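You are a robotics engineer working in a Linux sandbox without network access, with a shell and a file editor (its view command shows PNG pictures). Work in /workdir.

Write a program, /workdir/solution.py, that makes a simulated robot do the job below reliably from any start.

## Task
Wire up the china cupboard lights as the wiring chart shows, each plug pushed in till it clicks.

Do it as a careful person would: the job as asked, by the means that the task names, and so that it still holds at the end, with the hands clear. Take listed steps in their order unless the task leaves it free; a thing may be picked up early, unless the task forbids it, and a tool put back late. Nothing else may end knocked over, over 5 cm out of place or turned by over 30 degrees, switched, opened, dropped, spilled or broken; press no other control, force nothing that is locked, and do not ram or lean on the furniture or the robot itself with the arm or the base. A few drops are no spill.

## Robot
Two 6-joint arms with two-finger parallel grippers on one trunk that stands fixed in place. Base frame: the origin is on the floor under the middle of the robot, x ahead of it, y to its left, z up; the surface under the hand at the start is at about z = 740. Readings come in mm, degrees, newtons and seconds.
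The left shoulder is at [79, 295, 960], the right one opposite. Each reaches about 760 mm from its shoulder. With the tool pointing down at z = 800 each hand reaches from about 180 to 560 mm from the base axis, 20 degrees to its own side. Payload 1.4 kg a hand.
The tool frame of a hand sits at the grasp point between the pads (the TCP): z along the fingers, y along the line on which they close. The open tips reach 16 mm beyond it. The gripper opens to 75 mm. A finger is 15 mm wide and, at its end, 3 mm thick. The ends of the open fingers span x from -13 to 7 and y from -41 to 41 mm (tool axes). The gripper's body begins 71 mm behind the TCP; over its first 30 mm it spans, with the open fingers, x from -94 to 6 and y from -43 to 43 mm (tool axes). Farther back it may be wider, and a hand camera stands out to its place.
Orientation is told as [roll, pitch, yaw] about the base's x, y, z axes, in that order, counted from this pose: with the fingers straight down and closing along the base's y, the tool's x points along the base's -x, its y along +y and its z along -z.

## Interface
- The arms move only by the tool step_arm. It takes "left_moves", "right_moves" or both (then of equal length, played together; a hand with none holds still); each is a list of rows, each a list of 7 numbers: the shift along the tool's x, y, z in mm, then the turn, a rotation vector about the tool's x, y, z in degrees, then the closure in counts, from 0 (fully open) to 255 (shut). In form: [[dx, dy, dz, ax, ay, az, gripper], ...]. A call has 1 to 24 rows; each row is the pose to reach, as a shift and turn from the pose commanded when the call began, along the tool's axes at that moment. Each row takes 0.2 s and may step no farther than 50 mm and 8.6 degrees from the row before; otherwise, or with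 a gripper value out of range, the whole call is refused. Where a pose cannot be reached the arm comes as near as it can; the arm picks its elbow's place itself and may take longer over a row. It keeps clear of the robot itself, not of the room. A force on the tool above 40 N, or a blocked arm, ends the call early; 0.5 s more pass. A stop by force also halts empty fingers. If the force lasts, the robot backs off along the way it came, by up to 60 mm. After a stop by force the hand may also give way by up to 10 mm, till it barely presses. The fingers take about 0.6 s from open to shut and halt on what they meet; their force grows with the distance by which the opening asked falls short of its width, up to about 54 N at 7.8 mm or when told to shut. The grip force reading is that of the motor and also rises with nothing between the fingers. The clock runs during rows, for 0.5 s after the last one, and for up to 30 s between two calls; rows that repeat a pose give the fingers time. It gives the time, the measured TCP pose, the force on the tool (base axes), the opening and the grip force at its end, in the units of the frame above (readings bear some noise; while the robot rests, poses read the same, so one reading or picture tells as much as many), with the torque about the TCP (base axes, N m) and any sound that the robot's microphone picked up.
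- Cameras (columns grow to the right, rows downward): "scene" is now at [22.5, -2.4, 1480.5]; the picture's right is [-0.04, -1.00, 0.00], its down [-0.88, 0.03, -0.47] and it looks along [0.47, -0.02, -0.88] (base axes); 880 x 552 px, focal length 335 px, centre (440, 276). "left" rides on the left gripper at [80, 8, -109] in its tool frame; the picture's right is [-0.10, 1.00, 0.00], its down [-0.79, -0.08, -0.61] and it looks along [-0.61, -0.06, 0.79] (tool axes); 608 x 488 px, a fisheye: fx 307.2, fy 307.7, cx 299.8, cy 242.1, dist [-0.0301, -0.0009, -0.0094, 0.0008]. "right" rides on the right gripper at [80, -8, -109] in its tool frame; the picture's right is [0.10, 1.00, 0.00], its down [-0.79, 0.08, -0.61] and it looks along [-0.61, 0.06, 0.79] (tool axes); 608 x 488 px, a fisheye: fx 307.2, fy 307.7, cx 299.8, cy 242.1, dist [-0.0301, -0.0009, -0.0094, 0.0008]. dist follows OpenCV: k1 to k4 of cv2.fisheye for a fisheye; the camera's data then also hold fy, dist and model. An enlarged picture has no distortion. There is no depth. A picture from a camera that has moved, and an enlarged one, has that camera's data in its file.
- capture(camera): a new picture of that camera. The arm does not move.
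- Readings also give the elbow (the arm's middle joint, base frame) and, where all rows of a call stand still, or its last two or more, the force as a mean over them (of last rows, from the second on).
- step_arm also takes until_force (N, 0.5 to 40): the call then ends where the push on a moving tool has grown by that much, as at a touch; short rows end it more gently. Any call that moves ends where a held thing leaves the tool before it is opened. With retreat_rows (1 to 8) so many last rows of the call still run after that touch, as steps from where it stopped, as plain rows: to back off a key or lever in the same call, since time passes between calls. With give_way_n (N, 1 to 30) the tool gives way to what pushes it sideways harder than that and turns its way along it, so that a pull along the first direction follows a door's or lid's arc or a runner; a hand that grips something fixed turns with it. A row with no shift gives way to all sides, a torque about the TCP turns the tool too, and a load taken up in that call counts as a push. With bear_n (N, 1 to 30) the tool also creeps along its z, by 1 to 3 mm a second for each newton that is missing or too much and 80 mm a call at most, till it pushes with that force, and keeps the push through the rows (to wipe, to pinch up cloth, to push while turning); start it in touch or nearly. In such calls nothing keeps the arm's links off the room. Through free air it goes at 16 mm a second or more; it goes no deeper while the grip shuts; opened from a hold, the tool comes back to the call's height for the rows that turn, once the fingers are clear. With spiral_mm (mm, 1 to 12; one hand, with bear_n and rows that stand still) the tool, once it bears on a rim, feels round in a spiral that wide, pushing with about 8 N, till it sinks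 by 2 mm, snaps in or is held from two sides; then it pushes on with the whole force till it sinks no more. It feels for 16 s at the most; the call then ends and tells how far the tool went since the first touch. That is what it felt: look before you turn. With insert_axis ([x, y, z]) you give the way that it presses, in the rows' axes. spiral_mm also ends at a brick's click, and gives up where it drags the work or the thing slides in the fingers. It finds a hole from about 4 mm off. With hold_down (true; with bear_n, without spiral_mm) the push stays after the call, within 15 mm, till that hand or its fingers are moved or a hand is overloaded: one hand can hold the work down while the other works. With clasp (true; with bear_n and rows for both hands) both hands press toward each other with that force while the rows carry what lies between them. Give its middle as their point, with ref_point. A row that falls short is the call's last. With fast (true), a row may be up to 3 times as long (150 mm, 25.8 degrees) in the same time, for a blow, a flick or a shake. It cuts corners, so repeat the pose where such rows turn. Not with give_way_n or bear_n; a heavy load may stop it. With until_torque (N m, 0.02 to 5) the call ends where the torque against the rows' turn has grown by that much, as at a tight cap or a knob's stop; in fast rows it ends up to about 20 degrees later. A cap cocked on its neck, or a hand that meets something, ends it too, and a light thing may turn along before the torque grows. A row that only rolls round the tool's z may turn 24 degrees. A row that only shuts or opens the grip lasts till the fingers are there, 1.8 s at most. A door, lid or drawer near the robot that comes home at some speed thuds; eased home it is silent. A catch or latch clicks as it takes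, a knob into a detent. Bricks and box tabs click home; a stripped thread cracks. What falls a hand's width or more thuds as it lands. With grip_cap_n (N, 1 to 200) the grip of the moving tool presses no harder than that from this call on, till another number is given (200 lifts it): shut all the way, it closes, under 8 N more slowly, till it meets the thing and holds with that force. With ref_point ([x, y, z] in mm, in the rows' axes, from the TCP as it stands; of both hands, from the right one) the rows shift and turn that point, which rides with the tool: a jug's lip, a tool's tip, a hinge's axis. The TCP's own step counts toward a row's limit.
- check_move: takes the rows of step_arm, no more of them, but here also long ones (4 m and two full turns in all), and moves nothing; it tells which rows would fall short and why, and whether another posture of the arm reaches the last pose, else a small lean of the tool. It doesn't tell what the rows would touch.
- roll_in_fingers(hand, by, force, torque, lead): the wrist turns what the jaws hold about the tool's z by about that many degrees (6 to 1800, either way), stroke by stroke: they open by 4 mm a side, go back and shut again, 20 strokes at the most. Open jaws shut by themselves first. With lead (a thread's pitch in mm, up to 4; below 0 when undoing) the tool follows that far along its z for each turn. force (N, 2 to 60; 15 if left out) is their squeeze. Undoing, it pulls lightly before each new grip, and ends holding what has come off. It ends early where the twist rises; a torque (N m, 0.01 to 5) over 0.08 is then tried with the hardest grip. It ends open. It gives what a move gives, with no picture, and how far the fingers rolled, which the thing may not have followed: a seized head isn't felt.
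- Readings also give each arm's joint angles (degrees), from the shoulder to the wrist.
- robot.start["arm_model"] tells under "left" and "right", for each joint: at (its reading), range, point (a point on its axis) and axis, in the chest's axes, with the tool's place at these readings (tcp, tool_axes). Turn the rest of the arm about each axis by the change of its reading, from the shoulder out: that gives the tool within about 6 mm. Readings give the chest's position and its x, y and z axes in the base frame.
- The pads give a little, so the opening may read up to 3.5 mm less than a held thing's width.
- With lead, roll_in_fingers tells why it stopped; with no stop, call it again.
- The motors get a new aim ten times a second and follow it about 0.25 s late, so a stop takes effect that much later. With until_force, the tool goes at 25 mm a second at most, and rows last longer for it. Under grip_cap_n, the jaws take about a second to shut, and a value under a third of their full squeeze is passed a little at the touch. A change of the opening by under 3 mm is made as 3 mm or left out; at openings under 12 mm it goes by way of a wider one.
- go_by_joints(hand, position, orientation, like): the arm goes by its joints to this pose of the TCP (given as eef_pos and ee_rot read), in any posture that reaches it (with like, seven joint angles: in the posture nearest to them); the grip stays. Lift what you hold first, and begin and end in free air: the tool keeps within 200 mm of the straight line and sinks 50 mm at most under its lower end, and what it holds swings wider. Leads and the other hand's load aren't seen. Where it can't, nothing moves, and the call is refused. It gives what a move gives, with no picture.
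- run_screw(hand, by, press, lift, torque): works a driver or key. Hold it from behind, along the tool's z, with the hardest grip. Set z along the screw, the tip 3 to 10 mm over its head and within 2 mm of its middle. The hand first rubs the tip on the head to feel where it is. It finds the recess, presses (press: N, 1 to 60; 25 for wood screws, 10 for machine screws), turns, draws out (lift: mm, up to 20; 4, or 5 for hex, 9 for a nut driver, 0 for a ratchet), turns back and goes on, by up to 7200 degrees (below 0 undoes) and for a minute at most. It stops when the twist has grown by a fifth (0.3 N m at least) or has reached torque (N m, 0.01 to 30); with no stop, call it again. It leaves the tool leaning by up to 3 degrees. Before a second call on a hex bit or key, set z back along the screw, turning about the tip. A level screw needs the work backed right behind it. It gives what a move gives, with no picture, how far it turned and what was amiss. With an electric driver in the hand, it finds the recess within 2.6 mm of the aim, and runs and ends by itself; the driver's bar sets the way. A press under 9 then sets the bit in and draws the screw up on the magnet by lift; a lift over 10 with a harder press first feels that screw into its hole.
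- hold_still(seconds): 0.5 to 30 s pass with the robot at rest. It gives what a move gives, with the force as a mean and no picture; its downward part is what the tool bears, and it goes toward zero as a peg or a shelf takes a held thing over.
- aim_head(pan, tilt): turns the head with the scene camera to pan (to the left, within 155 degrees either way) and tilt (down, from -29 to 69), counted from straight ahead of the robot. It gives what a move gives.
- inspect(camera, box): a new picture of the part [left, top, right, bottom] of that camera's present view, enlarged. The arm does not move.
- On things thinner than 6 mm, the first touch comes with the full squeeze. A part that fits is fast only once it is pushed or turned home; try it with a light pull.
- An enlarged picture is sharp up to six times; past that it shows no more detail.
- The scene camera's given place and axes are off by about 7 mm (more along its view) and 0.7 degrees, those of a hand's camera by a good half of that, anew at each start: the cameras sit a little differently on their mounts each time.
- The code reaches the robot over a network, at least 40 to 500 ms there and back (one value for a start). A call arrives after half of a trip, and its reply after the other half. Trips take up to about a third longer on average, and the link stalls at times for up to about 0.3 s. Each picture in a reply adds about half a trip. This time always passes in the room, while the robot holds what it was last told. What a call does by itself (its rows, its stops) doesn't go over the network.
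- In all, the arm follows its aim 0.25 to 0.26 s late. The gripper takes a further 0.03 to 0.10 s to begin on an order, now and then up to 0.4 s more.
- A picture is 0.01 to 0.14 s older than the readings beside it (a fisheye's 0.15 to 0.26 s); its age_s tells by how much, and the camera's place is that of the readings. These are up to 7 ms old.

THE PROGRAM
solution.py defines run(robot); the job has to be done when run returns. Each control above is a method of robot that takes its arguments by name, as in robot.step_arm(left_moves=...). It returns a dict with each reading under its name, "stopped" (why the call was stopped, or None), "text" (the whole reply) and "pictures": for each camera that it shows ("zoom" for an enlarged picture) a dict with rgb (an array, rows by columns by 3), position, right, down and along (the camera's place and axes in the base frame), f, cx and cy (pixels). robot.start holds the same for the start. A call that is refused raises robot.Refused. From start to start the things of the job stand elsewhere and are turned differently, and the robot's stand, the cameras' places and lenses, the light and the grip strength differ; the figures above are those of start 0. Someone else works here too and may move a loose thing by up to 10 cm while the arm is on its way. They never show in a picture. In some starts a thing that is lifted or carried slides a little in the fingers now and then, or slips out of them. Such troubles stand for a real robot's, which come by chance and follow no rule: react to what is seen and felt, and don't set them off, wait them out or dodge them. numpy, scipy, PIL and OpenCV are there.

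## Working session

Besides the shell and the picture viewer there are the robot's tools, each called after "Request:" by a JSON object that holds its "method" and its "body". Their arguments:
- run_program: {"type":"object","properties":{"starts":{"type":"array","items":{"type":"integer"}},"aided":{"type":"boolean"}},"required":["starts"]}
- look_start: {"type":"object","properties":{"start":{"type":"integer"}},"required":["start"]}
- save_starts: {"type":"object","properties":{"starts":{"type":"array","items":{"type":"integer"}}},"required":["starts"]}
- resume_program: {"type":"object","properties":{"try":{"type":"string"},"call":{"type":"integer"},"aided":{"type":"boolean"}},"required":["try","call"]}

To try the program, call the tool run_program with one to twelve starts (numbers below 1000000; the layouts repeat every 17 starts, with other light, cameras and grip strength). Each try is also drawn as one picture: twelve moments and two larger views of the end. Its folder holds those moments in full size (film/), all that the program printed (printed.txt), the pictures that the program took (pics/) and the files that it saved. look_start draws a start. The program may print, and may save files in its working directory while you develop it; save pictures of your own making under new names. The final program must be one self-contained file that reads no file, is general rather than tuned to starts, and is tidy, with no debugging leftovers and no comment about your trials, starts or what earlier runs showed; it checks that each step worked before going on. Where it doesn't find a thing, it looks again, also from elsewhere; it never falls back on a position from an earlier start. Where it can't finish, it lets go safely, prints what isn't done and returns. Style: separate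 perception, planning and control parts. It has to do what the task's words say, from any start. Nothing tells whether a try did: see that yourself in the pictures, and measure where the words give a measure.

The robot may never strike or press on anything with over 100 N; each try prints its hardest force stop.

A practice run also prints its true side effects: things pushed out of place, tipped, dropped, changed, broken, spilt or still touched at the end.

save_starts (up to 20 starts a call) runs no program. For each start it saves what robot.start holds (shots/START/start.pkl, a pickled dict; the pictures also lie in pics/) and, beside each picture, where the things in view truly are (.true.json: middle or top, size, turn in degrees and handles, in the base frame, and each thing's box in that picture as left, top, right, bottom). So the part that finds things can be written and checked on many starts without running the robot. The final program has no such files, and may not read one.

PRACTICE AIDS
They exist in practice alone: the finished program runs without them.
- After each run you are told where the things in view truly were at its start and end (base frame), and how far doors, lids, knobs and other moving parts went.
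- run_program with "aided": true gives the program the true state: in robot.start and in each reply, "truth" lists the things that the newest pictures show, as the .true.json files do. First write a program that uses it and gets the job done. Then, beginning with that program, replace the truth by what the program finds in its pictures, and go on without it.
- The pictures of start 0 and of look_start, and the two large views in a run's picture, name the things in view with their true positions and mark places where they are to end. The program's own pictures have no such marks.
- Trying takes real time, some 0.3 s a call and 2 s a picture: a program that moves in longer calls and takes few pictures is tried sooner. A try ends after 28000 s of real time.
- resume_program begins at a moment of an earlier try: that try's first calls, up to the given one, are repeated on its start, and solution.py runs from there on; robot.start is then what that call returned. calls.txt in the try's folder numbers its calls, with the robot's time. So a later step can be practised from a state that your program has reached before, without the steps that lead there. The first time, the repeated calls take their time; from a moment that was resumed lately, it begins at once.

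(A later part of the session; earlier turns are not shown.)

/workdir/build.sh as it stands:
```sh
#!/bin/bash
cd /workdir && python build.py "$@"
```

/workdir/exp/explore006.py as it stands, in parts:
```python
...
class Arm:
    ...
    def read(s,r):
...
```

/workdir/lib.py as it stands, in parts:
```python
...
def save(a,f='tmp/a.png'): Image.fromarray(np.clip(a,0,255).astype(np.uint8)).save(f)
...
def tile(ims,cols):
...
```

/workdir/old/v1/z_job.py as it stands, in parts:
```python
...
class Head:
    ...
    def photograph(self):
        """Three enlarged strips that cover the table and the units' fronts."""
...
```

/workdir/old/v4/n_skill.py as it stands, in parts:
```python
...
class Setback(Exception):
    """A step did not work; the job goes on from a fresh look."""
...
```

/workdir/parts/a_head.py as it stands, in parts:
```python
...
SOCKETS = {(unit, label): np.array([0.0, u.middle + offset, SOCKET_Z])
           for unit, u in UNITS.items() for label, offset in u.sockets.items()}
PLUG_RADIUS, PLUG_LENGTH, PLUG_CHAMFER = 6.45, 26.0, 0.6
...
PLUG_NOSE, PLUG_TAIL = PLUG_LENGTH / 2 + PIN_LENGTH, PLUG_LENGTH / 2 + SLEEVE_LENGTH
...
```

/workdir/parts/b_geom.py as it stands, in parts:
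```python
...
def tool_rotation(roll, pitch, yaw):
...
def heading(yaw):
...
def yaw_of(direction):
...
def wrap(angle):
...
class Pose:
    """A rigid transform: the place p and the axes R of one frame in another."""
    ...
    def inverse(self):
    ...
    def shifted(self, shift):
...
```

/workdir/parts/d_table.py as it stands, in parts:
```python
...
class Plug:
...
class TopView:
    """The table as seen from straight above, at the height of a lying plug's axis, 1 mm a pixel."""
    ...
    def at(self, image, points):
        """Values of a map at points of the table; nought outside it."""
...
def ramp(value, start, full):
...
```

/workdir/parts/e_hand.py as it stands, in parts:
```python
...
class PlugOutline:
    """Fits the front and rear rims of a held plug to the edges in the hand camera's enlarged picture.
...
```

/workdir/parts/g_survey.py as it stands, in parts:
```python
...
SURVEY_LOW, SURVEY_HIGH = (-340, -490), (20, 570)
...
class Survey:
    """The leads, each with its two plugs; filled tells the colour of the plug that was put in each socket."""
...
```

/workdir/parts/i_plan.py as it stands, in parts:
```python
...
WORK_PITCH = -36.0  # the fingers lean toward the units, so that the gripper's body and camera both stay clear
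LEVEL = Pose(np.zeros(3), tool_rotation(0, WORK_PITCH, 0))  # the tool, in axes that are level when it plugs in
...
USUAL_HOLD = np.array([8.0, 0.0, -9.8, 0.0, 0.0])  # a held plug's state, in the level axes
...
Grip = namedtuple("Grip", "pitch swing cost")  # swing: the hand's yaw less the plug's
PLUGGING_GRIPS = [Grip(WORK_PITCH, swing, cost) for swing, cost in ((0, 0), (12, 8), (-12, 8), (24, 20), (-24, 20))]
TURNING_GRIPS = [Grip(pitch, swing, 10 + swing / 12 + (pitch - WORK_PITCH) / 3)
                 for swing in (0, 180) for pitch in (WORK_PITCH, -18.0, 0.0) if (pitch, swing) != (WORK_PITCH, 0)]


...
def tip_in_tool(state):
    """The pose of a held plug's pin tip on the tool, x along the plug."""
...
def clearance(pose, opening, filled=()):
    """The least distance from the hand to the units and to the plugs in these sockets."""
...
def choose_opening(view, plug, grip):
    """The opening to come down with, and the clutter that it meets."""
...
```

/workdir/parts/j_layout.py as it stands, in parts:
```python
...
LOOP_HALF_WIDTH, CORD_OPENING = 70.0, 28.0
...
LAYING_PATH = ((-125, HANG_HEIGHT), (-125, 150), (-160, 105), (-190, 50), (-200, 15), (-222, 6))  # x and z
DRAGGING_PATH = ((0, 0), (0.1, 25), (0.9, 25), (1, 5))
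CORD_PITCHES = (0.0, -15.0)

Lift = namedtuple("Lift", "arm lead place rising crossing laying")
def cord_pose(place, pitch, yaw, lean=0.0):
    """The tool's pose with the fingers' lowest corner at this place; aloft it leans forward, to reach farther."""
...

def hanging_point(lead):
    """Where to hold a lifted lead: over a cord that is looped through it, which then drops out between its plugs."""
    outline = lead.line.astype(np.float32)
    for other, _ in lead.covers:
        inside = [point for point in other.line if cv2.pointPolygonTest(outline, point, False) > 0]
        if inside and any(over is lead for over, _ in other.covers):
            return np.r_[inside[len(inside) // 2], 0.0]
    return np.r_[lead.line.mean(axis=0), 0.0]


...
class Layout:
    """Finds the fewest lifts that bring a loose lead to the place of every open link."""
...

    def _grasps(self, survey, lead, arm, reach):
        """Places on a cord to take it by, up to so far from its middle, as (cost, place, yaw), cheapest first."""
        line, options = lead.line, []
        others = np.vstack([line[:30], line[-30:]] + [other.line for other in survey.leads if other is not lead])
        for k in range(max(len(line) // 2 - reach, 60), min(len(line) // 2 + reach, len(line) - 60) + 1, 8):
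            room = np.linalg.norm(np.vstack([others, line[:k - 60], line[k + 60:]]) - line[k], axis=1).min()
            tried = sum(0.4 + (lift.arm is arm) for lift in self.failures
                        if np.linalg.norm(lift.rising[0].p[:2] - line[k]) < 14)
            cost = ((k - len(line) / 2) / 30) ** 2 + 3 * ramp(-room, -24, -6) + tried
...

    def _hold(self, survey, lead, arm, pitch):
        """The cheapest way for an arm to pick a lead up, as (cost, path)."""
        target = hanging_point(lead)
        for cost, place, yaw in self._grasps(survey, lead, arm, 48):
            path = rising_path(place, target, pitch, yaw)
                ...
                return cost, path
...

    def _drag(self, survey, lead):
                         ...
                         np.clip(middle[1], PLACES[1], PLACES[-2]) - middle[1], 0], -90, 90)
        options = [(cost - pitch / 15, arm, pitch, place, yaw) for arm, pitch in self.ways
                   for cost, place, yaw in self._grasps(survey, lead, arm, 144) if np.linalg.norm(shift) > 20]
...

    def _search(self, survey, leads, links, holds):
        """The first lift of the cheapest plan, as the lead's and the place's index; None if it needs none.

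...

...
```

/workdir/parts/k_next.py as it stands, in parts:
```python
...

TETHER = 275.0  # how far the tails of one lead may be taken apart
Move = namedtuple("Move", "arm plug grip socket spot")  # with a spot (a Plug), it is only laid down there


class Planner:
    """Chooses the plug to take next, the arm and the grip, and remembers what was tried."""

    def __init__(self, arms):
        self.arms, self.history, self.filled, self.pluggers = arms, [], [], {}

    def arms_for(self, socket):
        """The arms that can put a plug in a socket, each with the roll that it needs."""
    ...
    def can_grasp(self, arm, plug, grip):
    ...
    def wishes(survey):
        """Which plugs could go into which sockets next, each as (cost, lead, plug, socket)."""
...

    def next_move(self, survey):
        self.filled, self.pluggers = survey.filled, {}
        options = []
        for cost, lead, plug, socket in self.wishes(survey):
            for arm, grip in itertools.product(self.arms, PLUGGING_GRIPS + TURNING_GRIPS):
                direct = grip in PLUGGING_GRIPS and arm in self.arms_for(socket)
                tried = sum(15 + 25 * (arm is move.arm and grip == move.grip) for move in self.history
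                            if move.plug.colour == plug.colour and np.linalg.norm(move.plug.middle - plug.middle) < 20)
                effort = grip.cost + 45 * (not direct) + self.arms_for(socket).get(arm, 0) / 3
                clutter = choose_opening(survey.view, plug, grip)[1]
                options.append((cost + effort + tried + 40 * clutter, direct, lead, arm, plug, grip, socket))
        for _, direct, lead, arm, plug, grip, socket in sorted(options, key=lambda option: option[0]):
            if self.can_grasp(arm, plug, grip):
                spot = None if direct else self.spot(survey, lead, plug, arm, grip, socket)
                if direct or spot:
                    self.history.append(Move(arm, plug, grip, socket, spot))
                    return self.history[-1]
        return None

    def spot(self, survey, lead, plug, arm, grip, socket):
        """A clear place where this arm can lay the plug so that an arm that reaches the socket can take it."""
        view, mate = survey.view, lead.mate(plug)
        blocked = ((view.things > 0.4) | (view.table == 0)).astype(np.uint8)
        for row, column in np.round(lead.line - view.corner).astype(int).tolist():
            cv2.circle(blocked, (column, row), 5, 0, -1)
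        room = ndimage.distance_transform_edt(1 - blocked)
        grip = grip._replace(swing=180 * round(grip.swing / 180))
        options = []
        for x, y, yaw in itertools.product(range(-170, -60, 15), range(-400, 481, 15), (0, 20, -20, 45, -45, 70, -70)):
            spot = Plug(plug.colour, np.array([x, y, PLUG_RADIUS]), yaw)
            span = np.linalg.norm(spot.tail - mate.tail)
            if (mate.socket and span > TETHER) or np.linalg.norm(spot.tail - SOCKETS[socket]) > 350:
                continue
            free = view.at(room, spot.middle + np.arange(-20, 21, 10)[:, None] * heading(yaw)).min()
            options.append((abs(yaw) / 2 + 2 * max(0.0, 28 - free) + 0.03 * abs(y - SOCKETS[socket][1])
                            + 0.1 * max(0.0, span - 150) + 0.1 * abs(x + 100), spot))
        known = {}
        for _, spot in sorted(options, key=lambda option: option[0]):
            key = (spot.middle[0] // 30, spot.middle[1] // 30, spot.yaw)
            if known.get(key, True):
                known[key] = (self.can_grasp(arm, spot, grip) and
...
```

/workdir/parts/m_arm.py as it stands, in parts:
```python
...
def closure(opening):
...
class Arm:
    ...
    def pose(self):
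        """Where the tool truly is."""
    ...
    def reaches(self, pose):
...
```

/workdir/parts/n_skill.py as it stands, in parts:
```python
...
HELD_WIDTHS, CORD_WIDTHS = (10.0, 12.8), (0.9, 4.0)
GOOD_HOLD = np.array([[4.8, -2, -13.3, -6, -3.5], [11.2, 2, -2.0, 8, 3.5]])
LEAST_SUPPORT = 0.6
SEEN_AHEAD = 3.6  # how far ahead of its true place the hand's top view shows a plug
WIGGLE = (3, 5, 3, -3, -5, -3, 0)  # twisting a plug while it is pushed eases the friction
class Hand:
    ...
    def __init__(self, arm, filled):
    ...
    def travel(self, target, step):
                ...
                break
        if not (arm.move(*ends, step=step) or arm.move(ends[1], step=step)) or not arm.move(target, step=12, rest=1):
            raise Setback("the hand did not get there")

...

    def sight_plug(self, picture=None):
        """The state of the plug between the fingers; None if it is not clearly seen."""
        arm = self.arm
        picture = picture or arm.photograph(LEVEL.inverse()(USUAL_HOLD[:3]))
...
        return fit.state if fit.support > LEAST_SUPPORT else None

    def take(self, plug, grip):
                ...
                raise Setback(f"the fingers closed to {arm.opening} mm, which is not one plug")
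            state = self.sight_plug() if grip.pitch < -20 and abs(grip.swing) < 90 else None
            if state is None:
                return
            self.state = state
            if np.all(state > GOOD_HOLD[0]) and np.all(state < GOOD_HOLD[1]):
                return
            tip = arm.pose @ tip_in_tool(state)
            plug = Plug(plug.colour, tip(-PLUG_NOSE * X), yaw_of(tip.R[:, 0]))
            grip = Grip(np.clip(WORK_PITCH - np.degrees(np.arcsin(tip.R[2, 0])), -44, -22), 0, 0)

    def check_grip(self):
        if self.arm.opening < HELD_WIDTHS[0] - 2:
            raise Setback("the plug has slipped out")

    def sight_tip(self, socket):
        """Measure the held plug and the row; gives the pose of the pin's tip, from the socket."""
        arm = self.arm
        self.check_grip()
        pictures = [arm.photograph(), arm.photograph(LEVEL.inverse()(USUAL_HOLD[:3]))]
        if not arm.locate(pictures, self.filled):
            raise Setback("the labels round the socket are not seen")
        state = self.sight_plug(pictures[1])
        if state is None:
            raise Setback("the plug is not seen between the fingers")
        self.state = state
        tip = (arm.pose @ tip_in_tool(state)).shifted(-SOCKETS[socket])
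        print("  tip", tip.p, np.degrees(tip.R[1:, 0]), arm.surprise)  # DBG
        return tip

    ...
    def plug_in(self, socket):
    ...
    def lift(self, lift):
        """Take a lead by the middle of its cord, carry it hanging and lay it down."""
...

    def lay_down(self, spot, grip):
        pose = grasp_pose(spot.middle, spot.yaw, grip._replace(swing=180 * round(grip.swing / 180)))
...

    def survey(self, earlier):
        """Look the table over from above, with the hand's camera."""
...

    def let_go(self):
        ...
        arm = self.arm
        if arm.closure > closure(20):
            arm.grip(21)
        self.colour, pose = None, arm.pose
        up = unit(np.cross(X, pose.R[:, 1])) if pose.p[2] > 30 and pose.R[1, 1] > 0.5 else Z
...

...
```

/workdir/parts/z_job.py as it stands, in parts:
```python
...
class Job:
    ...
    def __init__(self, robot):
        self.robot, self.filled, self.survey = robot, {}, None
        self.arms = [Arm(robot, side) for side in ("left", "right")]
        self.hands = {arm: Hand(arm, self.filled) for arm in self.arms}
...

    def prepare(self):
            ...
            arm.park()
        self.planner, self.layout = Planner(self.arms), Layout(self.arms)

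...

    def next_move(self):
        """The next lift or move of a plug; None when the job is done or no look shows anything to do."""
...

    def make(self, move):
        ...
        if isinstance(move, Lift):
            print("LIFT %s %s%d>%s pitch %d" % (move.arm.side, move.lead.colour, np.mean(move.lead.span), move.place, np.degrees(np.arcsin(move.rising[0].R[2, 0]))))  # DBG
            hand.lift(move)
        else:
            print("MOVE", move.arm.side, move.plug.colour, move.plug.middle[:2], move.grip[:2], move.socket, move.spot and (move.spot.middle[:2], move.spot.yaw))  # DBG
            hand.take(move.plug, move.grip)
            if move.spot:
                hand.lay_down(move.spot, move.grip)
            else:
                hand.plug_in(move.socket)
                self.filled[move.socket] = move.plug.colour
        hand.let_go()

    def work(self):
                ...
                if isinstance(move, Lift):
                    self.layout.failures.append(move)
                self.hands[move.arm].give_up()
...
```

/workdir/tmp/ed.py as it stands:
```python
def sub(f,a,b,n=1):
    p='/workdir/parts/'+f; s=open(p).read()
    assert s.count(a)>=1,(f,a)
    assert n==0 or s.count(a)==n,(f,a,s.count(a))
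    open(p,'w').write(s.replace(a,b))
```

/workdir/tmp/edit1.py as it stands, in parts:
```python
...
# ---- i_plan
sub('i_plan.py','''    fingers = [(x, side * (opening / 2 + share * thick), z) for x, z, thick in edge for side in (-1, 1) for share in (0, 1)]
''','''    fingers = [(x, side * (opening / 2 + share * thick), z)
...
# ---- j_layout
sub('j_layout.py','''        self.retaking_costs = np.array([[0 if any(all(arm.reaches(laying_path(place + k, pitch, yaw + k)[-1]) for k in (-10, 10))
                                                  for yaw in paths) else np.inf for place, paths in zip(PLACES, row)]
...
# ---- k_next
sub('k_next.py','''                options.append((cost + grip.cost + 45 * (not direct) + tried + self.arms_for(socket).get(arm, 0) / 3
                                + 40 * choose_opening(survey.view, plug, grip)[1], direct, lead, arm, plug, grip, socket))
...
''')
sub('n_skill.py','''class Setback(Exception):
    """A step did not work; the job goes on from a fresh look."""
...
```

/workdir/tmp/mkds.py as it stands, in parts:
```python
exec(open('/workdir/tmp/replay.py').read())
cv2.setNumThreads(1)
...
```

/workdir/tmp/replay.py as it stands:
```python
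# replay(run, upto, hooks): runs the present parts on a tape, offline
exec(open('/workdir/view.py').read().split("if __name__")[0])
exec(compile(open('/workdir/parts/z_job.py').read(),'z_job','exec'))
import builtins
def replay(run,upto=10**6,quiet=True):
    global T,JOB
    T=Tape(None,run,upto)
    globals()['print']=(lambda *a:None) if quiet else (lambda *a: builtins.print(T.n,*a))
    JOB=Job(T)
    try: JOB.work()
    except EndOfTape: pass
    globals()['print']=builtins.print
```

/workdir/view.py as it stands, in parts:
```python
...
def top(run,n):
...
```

View /workdir/tmp/a.png

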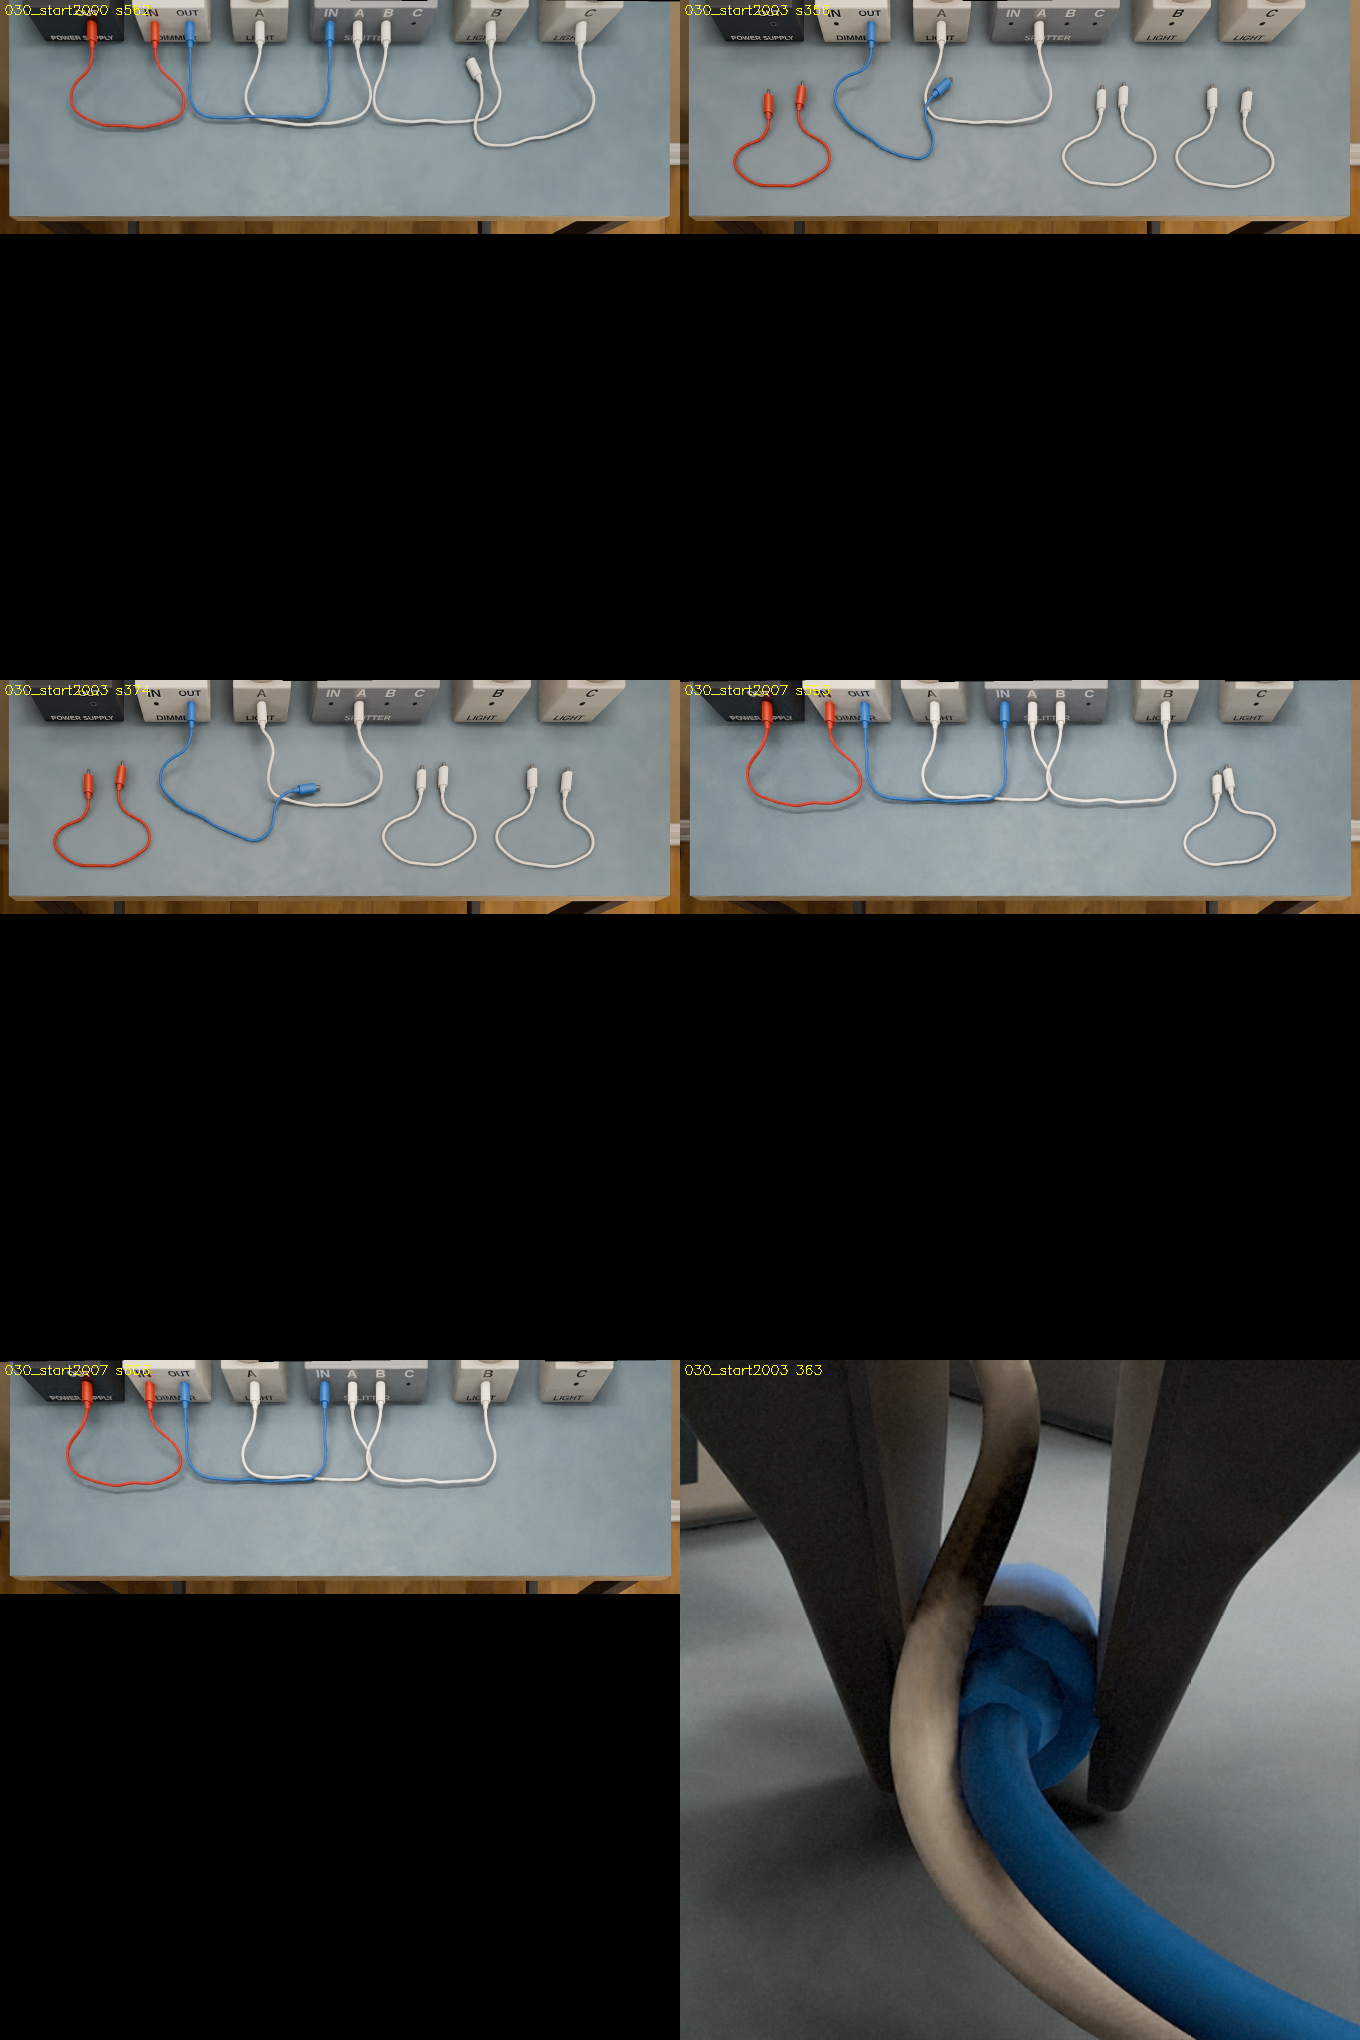

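```bash
cd /workdir && grep -h ' opening ' runs/029*/log.txt runs/030*/log.txt | sed -E 's/.*\(([0-9]+), (np.float32\()?([0-9.]+).*/\3/' | sort -g | tail -22 | tr '\n' ' '; cat > tmp/e.py <<'E'
exec(open('/workdir/tmp/ed.py').read())
# ---- grips
sub('i_plan.py','''PLUGGING_GRIPS = [Grip(WORK_PITCH, swing, cost) for swing, cost in ((0, 0), (12, 8), (-12, 8), (24, 20), (-24, 20))]
TURNING_GRIPS = [Grip(pitch, swing, 10 + swing / 12 + (pitch - WORK_PITCH) / 3)
                 for swing in (0, 180) for pitch in (WORK_PITCH, -18.0, 0.0) if (pitch, swing) != (WORK_PITCH, 0)]
''','''GRIPS = [Grip(WORK_PITCH, swing, cost) for swing, cost in ((0, 0), (12, 8), (-12, 8), (24, 20), (-24, 20))]
''')
# ---- layout
sub('j_layout.py','''DRAGGING_PATH = ((0, 0), (0.1, 25), (0.9, 25), (1, 5))
''','''DRAGGING_PATH = ((0, 0), (0.1, 35), (0.5, 35), (0.9, 35), (1, 5))
''')
sub('j_layout.py','''def hanging_point(lead):''','''def cord_grasps(survey, lead, best, reach, arm, failures):
    """Places to take a cord by, within reach of the best one along its line: (cost, place, yaw), cheapest first."""
    line, options = lead.line, []
    others = np.vstack([line[:30], line[-30:]] + [other.line for other in survey.leads if other is not lead])
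    for k in range(max(best - reach, 60), min(best + reach, len(line) - 60) + 1, 8):
        room = np.linalg.norm(np.vstack([others, line[:k - 60], line[k + 60:]]) - line[k], axis=1).min()
        tried = sum(0.4 + (lift.arm is arm) for lift in failures if np.linalg.norm(lift.rising[0].p[:2] - line[k]) < 14)
        cost = ((k - best) / 30) ** 2 + 3 * ramp(-room, -24, -6) + tried
        yaw = yaw_of(line[k + 12] - line[k - 12])
        options += [(cost, np.r_[line[k], 0.0], wrap(yaw + half)) for half in (0, 180)]
    return sorted(options, key=lambda option: option[0])


def drag_options(survey, lead, best, reach, arms, failures):
    """The ways to take a cord for a drag that are within reach, each as (arm, pitch, place, yaw), cheapest first."""
    options = [(cost - pitch / 15, arm, pitch, place, yaw) for arm, pitch in itertools.product(arms, CORD_PITCHES)
               for cost, place, yaw in cord_grasps(survey, lead, best, reach, arm, failures)]
    for _, arm, pitch, place, yaw in sorted(options, key=lambda option: option[0]):
        if can_hold_cord(survey, arm, cord_pose(place, pitch, yaw)):
            yield arm, pitch, place, yaw


def can_hold_cord(survey, arm, pose):
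    return clearance(pose, CORD_OPENING, survey.filled) > 8 and arm.reaches(pose.shifted(-8 * X))


def plan_drag(survey, lead, arm, pitch, place, yaw, shift, swing=0.0):
    """A low carry of a cord that shifts and turns the place where it is held; None if the arm cannot make it."""
    swing = wrap(yaw + swing) - yaw
    path = [cord_pose(place + share * shift + z * Z, pitch, yaw + share * swing) for share, z in DRAGGING_PATH]
    if all(can_hold_cord(survey, arm, pose) for pose in path[:0:-1]):
        return Lift(arm, lead, None, path[:2], path[2:-1], path[-1:])
    return None


def hanging_point(lead):''')
p='/workdir/parts/j_layout.py'; s=open(p).read()
a=s.index('    def _grasps('); b=s.index('    def _hold(')
s=s[:a]+s[b:]
a=s.index('        options = [(cost - pitch / 15, arm, pitch, place, yaw) for arm, pitch in self.ways'); b=s.index('    def _search(')
s=s[:a]+'''        if np.linalg.norm(shift) < 20:
            return None
        options = drag_options(survey, lead, len(lead.line) // 2, 144, self.arms, self.failures)
        return next(filter(None, (plan_drag(survey, lead, *option, shift) for option in options)), None)

'''+s[b:]
open(p,'w').write(s)
sub('j_layout.py','self._grasps(survey, lead, arm, 48)','cord_grasps(survey, lead, len(lead.line) // 2, 48, arm, self.failures)')
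sub('j_layout.py','''    def __init__(self, arms):
        self.lifts, self.failures = [], []
''','''    def __init__(self, arms, failures):
        self.arms, self.failures, self.lifts = arms, failures, []
''')
# ---- planner
p='/workdir/parts/k_next.py'; s=open(p).read()
a=s.index('    def next_move(')
s=s[:a]+'''    def next_move(self, survey):
        """A plug to put in, or a drag that frees one that lies awkwardly; None if there is neither."""
        self.filled, self.pluggers = survey.filled, {}
        options = []
        for cost, lead, plug, socket in self.wishes(survey):
            options.append((cost + 50 + 25 * self.drags.count(socket), lead, Move(None, plug, None, socket)))
            for (arm, roll), grip in itertools.product(self.arms_for(socket).items(), GRIPS):
                tried = sum(15 + 25 * (arm is move.arm and grip == move.grip) for move in self.history
                            if move.plug.colour == plug.colour and np.linalg.norm(move.plug.middle - plug.middle) < 20)
                clutter = choose_opening(survey.view, plug, grip)[1]
                options.append((cost + grip.cost + roll / 3 + tried + 100 * clutter, lead, Move(arm, plug, grip, socket)))
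        for _, lead, move in sorted(options, key=lambda option: option[0]):
            if move.arm and self.can_grasp(move.arm, move.plug, move.grip):
                self.history.append(move)
                return move
            if not move.arm and (drag := self.drag(survey, lead, move.plug, move.socket)):
                self.drags.append(move.socket)
                return drag
        return None

    def drag(self, survey, lead, plug, socket):
        """Take the cord just behind a plug and draw the plug to a clear spot; None if no arm can."""
        line = lead.line
        end = 0 if cdist(line[[0, -1]], [plug.middle[:2]]).argmin() == 0 else len(line)
        spots = list(itertools.islice(self.clear_spots(survey, lead, plug, socket), 25))
        for arm, pitch, place, yaw in itertools.islice(drag_options(survey, lead, end, 140, self.arms, self.failures), 12):
            k = cdist(line, [place[:2]]).argmin()
            onward = yaw_of((line[k + 12] - line[k - 12]) * np.sign(end - k))
            for spot in spots:
                shift = (spot.middle - (abs(end - k) - PLUG_LENGTH / 2) * heading(spot.yaw) - place) * [1, 1, 0]
                if drag := plan_drag(survey, lead, arm, pitch, place, yaw, shift, spot.yaw - onward):
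                    return drag
        return None

    def clear_spots(self, survey, lead, plug, socket):
        """Places where a plug would lie free for an arm that reaches its socket, best first."""
        view, mate = survey.view, lead.mate(plug)
        blocked = ((view.things > 0.4) | (view.table == 0)).astype(np.uint8)
        own = lead.line[cdist(lead.line, [mate.middle[:2]])[:, 0] > PLUG_TAIL + 10]
        for row, column in np.round(own - view.corner).astype(int).tolist():
            cv2.circle(blocked, (column, row), 5, 0, -1)
        room, options = ndimage.distance_transform_edt(1 - blocked), []
        for x, aside, yaw in itertools.product(range(-140, -79, 20), range(-240, 241, 20), (0, 30, -30, 65, -65)):
            spot = Plug(plug.colour, np.array([x, SOCKETS[socket][1] + aside, PLUG_RADIUS]), yaw)
            span = np.linalg.norm(spot.tail - mate.tail)
            free = view.at(room, spot.middle + np.arange(-20, 21, 10)[:, None] * heading(yaw)).min()
            if span < TETHER or not mate.socket:
                options.append((abs(yaw) / 2 + 2 * max(0.0, 28 - free) + 0.03 * abs(aside)
                                + 0.2 * max(0.0, span - 110) + 0.1 * abs(x + 100), spot))
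        for _, spot in sorted(options, key=lambda option: option[0]):
            if any(all(self.can_grasp(arm, spot, grip) for grip in GRIPS[1:3]) for arm in self.arms_for(socket)):
                yield spot
'''
open(p,'w').write(s)
sub('k_next.py','''TETHER = 275.0  # how far the tails of one lead may be taken apart
Move = namedtuple("Move", "arm plug grip socket spot")  # with a spot (a Plug), it is only laid down there
''','''TETHER = 200.0  # how far a plug may be laid from its seated mate, with both pointing at the units
Move = namedtuple("Move", "arm plug grip socket")
''')
sub('k_next.py','''    def __init__(self, arms):
        self.arms, self.history, self.filled, self.pluggers = arms, [], [], {}
''','''    def __init__(self, arms, failures):
        self.arms, self.failures, self.history, self.drags = arms, failures, [], []
        self.filled, self.pluggers = [], {}
''')
# ---- skills
sub('n_skill.py','''            state = self.sight_plug() if grip.pitch < -20 and abs(grip.swing) < 90 else None
            if state is None:
                return
            self.state = state
            if np.all(state > GOOD_HOLD[0]) and np.all(state < GOOD_HOLD[1]):
                return
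            tip = arm.pose @ tip_in_tool(state)
''','''            self.sight_plug(arm.photograph(HELD_PLUG))
            if np.all(self.state > GOOD_HOLD[0]) and np.all(self.state < GOOD_HOLD[1]):
                return
            tip = arm.pose @ tip_in_tool(self.state)
''')
sub('n_skill.py','''    def sight_plug(self, picture=None):
        """The state of the plug between the fingers; None if it is not clearly seen."""
        arm = self.arm
        picture = picture or arm.photograph(LEVEL.inverse()(USUAL_HOLD[:3]))
        fit = PlugOutline(picture, LEVEL @ arm.mount, self.colour).fit(USUAL_HOLD, self.state)
        print("  state", fit.state, round(fit.support, 2), arm.opening)  # DBG
        return fit.state if fit.support > LEAST_SUPPORT else None
''','''    def sight_plug(self, picture):
        """Measure how the plug sits between the fingers."""
        fit = PlugOutline(picture, LEVEL @ self.arm.mount, self.colour).fit(USUAL_HOLD, self.state)
        print("  state", fit.state, round(fit.support, 2), self.arm.opening)  # DBG
        if fit.support < LEAST_SUPPORT:
            raise Setback("the plug is not clearly seen between the fingers")
        self.state = fit.state
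''')
sub('n_skill.py','''    def check_grip(self):
        if self.arm.opening < HELD_WIDTHS[0] - 2:
            raise Setback("the plug has slipped out")

''','')
sub('n_skill.py','''        self.check_grip()
        pictures = [arm.photograph(), arm.photograph(LEVEL.inverse()(USUAL_HOLD[:3]))]
''','''        if arm.opening < HELD_WIDTHS[0] - 2:
            raise Setback("the plug has slipped out")
        pictures = [arm.photograph(), arm.photograph(HELD_PLUG)]
''')
sub('n_skill.py','''        state = self.sight_plug(pictures[1])
        if state is None:
            raise Setback("the plug is not seen between the fingers")
        self.state = state
        tip = (arm.pose @ tip_in_tool(state)).shifted(-SOCKETS[socket])
''','''        self.sight_plug(pictures[1])
        tip = (arm.pose @ tip_in_tool(self.state)).shifted(-SOCKETS[socket])
''')
sub('n_skill.py','''LEAST_SUPPORT = 0.6
''','''HELD_PLUG = LEVEL.inverse()(USUAL_HOLD[:3])
LEAST_SUPPORT = 0.6
''')
p='/workdir/parts/n_skill.py'; s=open(p).read()
a=s.index('    def lay_down('); b=s.index('    def survey(')
open(p,'w').write(s[:a]+s[b:])
sub('n_skill.py','''        if not (arm.move(*ends, step=step) or arm.move(ends[1], step=step)) or not arm.move(target, step=12, rest=1):
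''','''        crossed = arm.move(*ends, step=step) or (np.linalg.norm(arm.force) < 12 and arm.move(ends[1], step=step))
        if not (crossed and arm.move(target, step=12, rest=1)):
''')
sub('n_skill.py','''        if arm.closure > closure(20):
            arm.grip(21)
''','''        if arm.closure == closure(0):
            arm.grip(max(21, arm.opening + 9.5))
''')
# ---- job
sub('z_job.py','''        self.robot, self.filled, self.survey = robot, {}, None
''','''        self.robot, self.filled, self.failed_lifts, self.survey = robot, {}, [], None
''')
sub('z_job.py','Planner(self.arms), Layout(self.arms)','Planner(self.arms, self.failed_lifts), Layout(self.arms, self.failed_lifts)')
sub('z_job.py','self.layout.failures.append','self.failed_lifts.append')
sub('z_job.py',''', move.spot and (move.spot.middle[:2], move.spot.yaw)''','')
sub('z_job.py','''            if move.spot:
                hand.lay_down(move.spot, move.grip)
            else:
                hand.plug_in(move.socket)
                self.filled[move.socket] = move.plug.colour
''','''            hand.plug_in(move.socket)
            self.filled[move.socket] = move.plug.colour
''')
sub('z_job.py','''np.degrees(np.arcsin(move.rising[0].R[2, 0]))))''','''np.degrees(np.arcsin(move.rising[0].R[2, 0]))), *([] if move.place else [move.rising[0].p, move.laying[-1].p, yaw_of(-move.rising[0].R[:, 0]), yaw_of(-move.laying[-1].R[:, 0])]))''')
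E
python tmp/e.py && ./build.sh
```

```text
0.0 0.0 0.000367379 0.0015100052 0.0020250205 0.004045672 0.0072345245 0.0075607984 0.015975881 0.027778594 0.028449727 0.041499946 0.04510655 0.066602275 0.14009129 0.24107473 0.37318122 0.3846025 0.64956003 0.72248083 1.0 5.2786992 1890 lines
1291 122 options.append((cost + grip.cost + roll / 3 + tried + 100 * clutter, lead, Move(arm, plug, grip, socket)))
1306 123 for arm, pitch, place, yaw in itertools.islice(drag_options(survey, lead, end, 140, self.arms, self.failures),
1843 54 print("The plug has come out of", *socket)
1874 42 print("Setback:", setback)
1881 118 print("Not done: no plug has clicked into " + ", ".join(empty) if empty else "All ten plugs have clicked in.")
1889 34 print("Stopped:", setback)
used once: ['__call__', 'run', '__matmul__']
```

```bash
cd /workdir && cat > tmp/q.py <<'E'
exec(open('/workdir/tmp/replay.py').read())
import time
ims=[]
for run,n,fill in (('030_start2000',562,'all-sC'),('030_start2003',356,0),('030_start2003',374,0),('030_start2007',593,1)):
    replay(run,22)
    pics,cam=top(run,n); filled={}
    for l in open(f'runs/{run}/log.txt'):
        k=int(l.split()[0])
        if k>n: break
        if ' MOVE ' in l: col=l.split()[3]; sock=eval(l[l.index("('"):l.index("')")+2])
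        if 'PUSH' in l and 'True' in l: filled[sock]=col
    s=Survey(TopView(pics,cam,SURVEY_LOW,SURVEY_HIGH),filled)
    t=time.time(); m=JOB.planner.next_move(s)
    if isinstance(m,Move):
        print('direct',m.arm.side,m.plug,m.grip,choose_opening(s.view,m.plug,m.grip))
        lead=next(l for l in s.leads if m.plug in l.plugs); m=JOB.planner.drag(s,lead,m.plug,m.socket)
    print(run,n,round(time.time()-t,1),m and (m.arm.side,[(p.p,round(yaw_of(-p.R[:,0]))) for p in m.rising+m.crossing+m.laying]))
    im=s.view.rgb.copy()
    if m:
        for p,c in ((m.rising[0],(255,255,0)),(m.laying[-1],(0,255,0))):
            a=p.p[:2]-s.view.corner; b=a-20*p.R[:2,0]
            cv2.arrowedLine(im,(int(a[1]),int(a[0])),(int(b[1]),int(b[0])),c,2)
    ims.append(im[::-1,::-1][:290])
save(tile(ims,1))
for arm in JOB.arms:
    base_y = arm.calibration.row.inverse()(np.zeros(3))[1]
    for pitch in (10,0,-10):
        print(arm.side,pitch,[(x,z) for x in (-60,-120,-180,-240) for z in (200,250,300,350) if arm.reaches(Pose([x,base_y+150*arm.sign,z],tool_rotation(0,pitch,0)))])
E
python tmp/q.py
```

```text
Traceback (most recent call last):
  File "/workdir/tmp/q.py", line 13, in <module>
    t=time.time(); m=JOB.planner.next_move(s)
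                     ^^^^^^^^^^^^^^^^^^^^^
AttributeError: 'NoneType' object has no attribute 'next_move'
```

View /workdir/tmp/a.png

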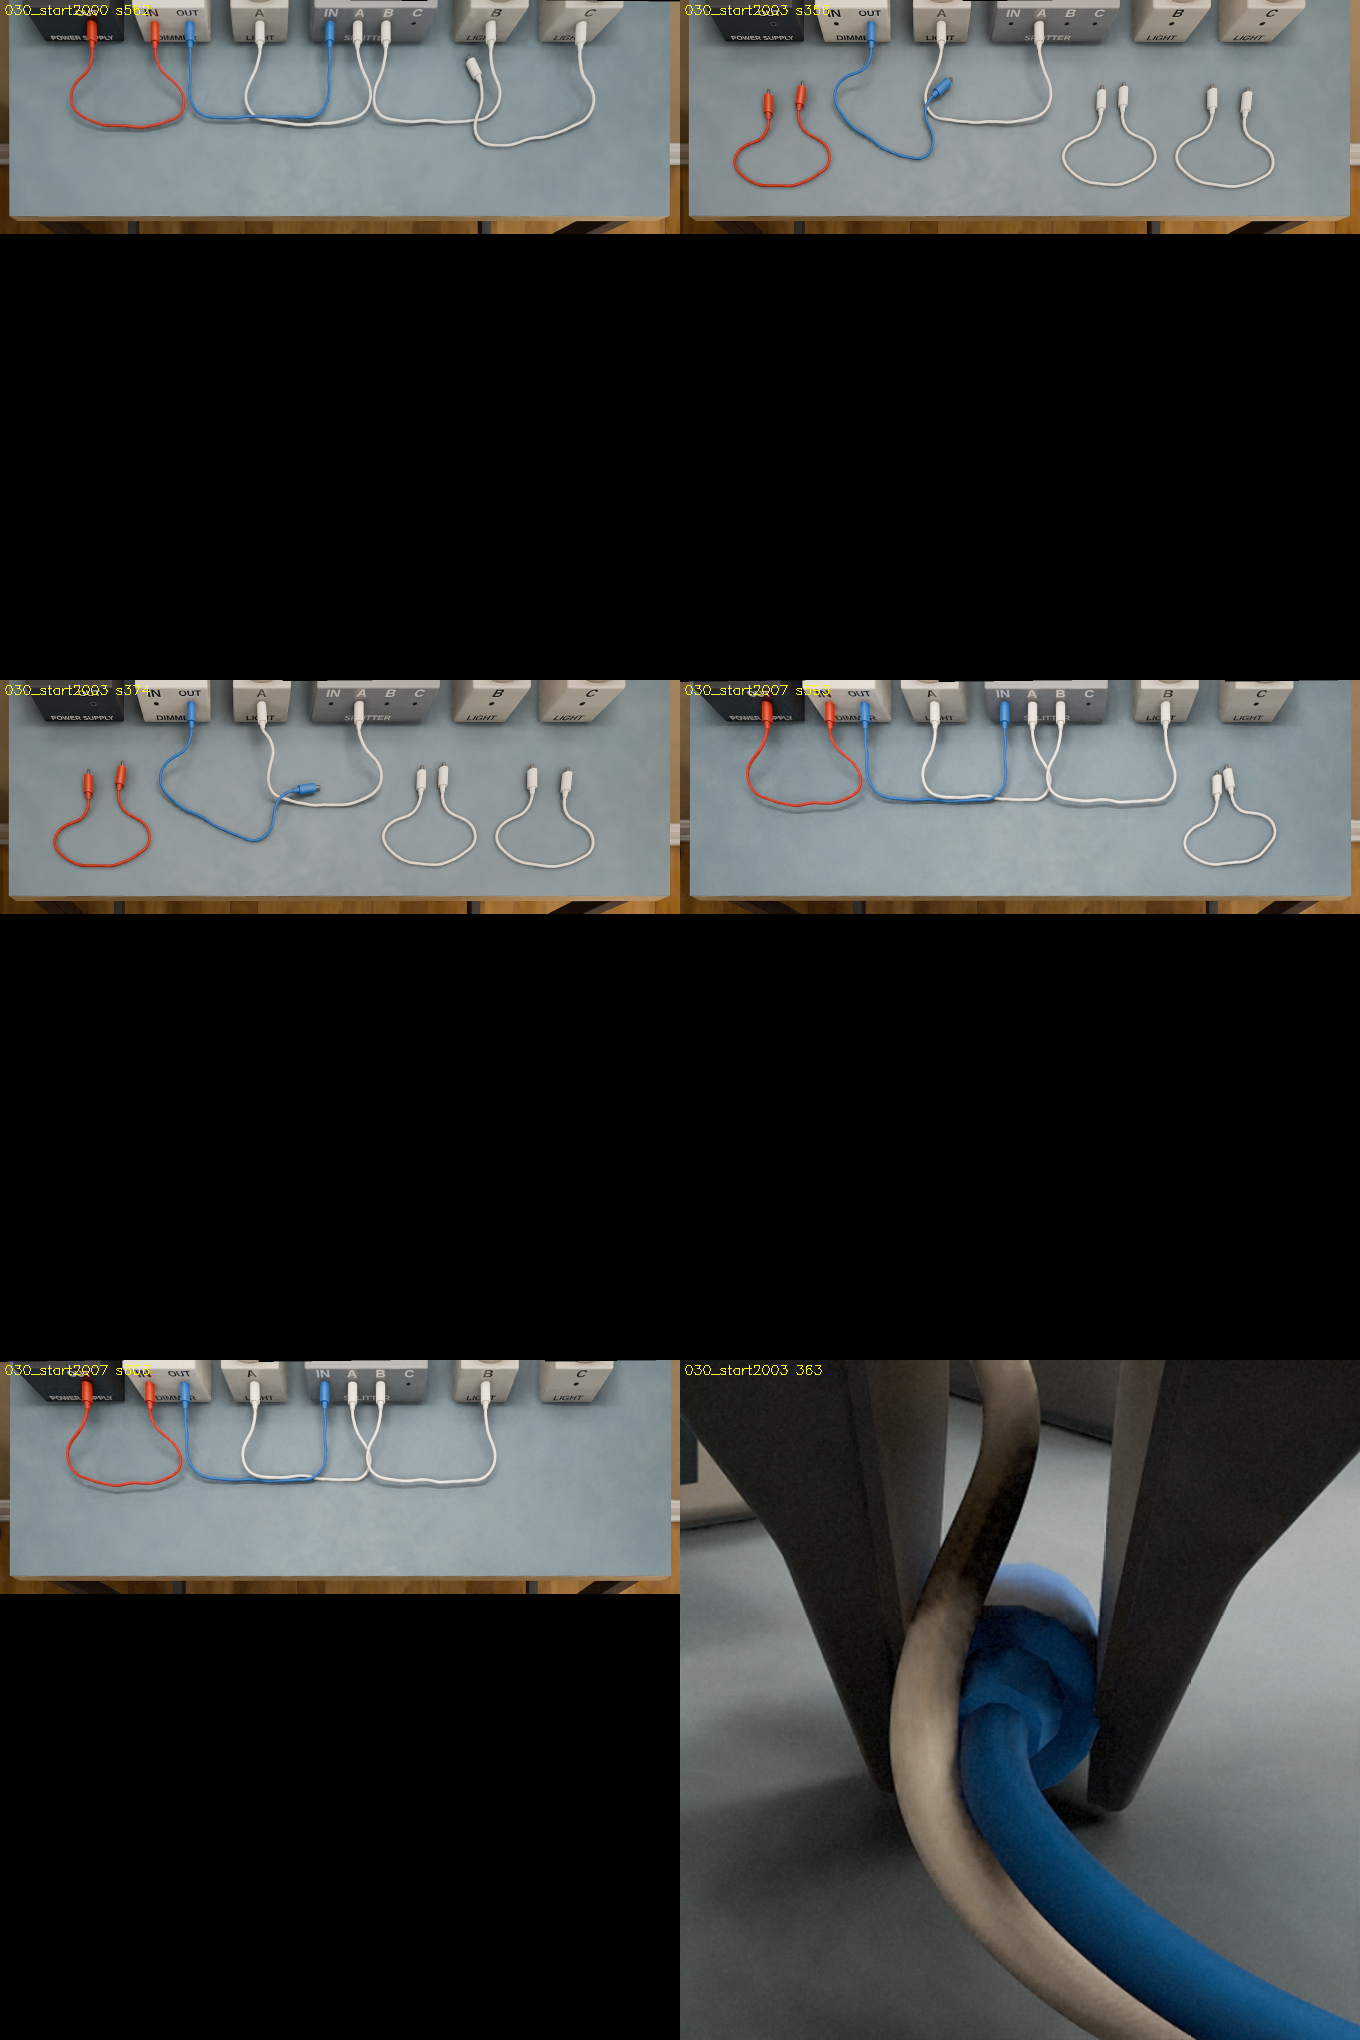

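```bash
cd /workdir && sed -i 's/replay(run,22)/replay(run,29)/' tmp/q.py && python tmp/q.py
```

```text
030_start2000 562 0.3 ('right', [(array([ -83.7, -172.3,   17.1]), -6), (array([ -91.2, -179.1,   52.3]), -6), (array([-115.7, -206.1,   52.3]), -3), (array([-140.1, -233.2,   52.3]), -1), (array([-145.1, -240. ,   22.2]), 0)])
direct right Plug(colour='blue', middle=array([-70.9, 157. ,   6.5]), yaw=-48.0, score=0.9326598048210144, socket=None) Grip(pitch=-36.0, swing=0, cost=0) (21, np.float32(0.023663707))
030_start2003 356 0.4 ('left', [(array([-108.5,  181.8,   16. ]), 1), (array([-113.7,  185.6,   50.9]), 0), (array([-129. ,  200.9,   50.9]), 0), (array([-144.4,  216.2,   50.9]), 0), (array([-147.2,  220. ,   21. ]), 0)])
direct left Plug(colour='blue', middle=array([-103.1,   89.9,    6.5]), yaw=-82.0, score=0.9287779331207275, socket=None) Grip(pitch=-36.0, swing=0, cost=0) (25, np.float32(0.0032929892))
030_start2003 374 0.4 ('right', [(array([-119.2,  131.6,   16. ]), -34), (array([-123.3,  138.4,   50.9]), -31), (array([-134.4,  165.8,   50.9]), -17), (array([-145.5,  193.2,   50.9]), -3), (array([-147.2,  200. ,   21. ]), 0)])
030_start2007 593 0.3 ('right', [(array([-132.2, -286.5,   16. ]), 49), (array([-135. , -289.8,   50.9]), 44), (array([-140.9, -303.2,   50.9]), 25), (array([-146.8, -316.6,   50.9]), 5), (array([-147.2, -320. ,   21. ]), 0)])
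left 10 [(-180, 200), (-240, 200)]
left 0 [(-120, 200), (-180, 200), (-180, 250), (-240, 200), (-240, 250)]
left -10 [(-60, 200), (-60, 250), (-120, 200), (-120, 250), (-180, 200), (-180, 250), (-180, 300), (-240, 200), (-240, 250), (-240, 300)]
right 10 [(-180, 200), (-240, 200)]
right 0 [(-120, 200), (-180, 200), (-180, 250), (-240, 200), (-240, 250)]
right -10 [(-60, 200), (-120, 200), (-120, 250), (-180, 200), (-180, 250), (-240, 200), (-240, 250), (-240, 300)]
```

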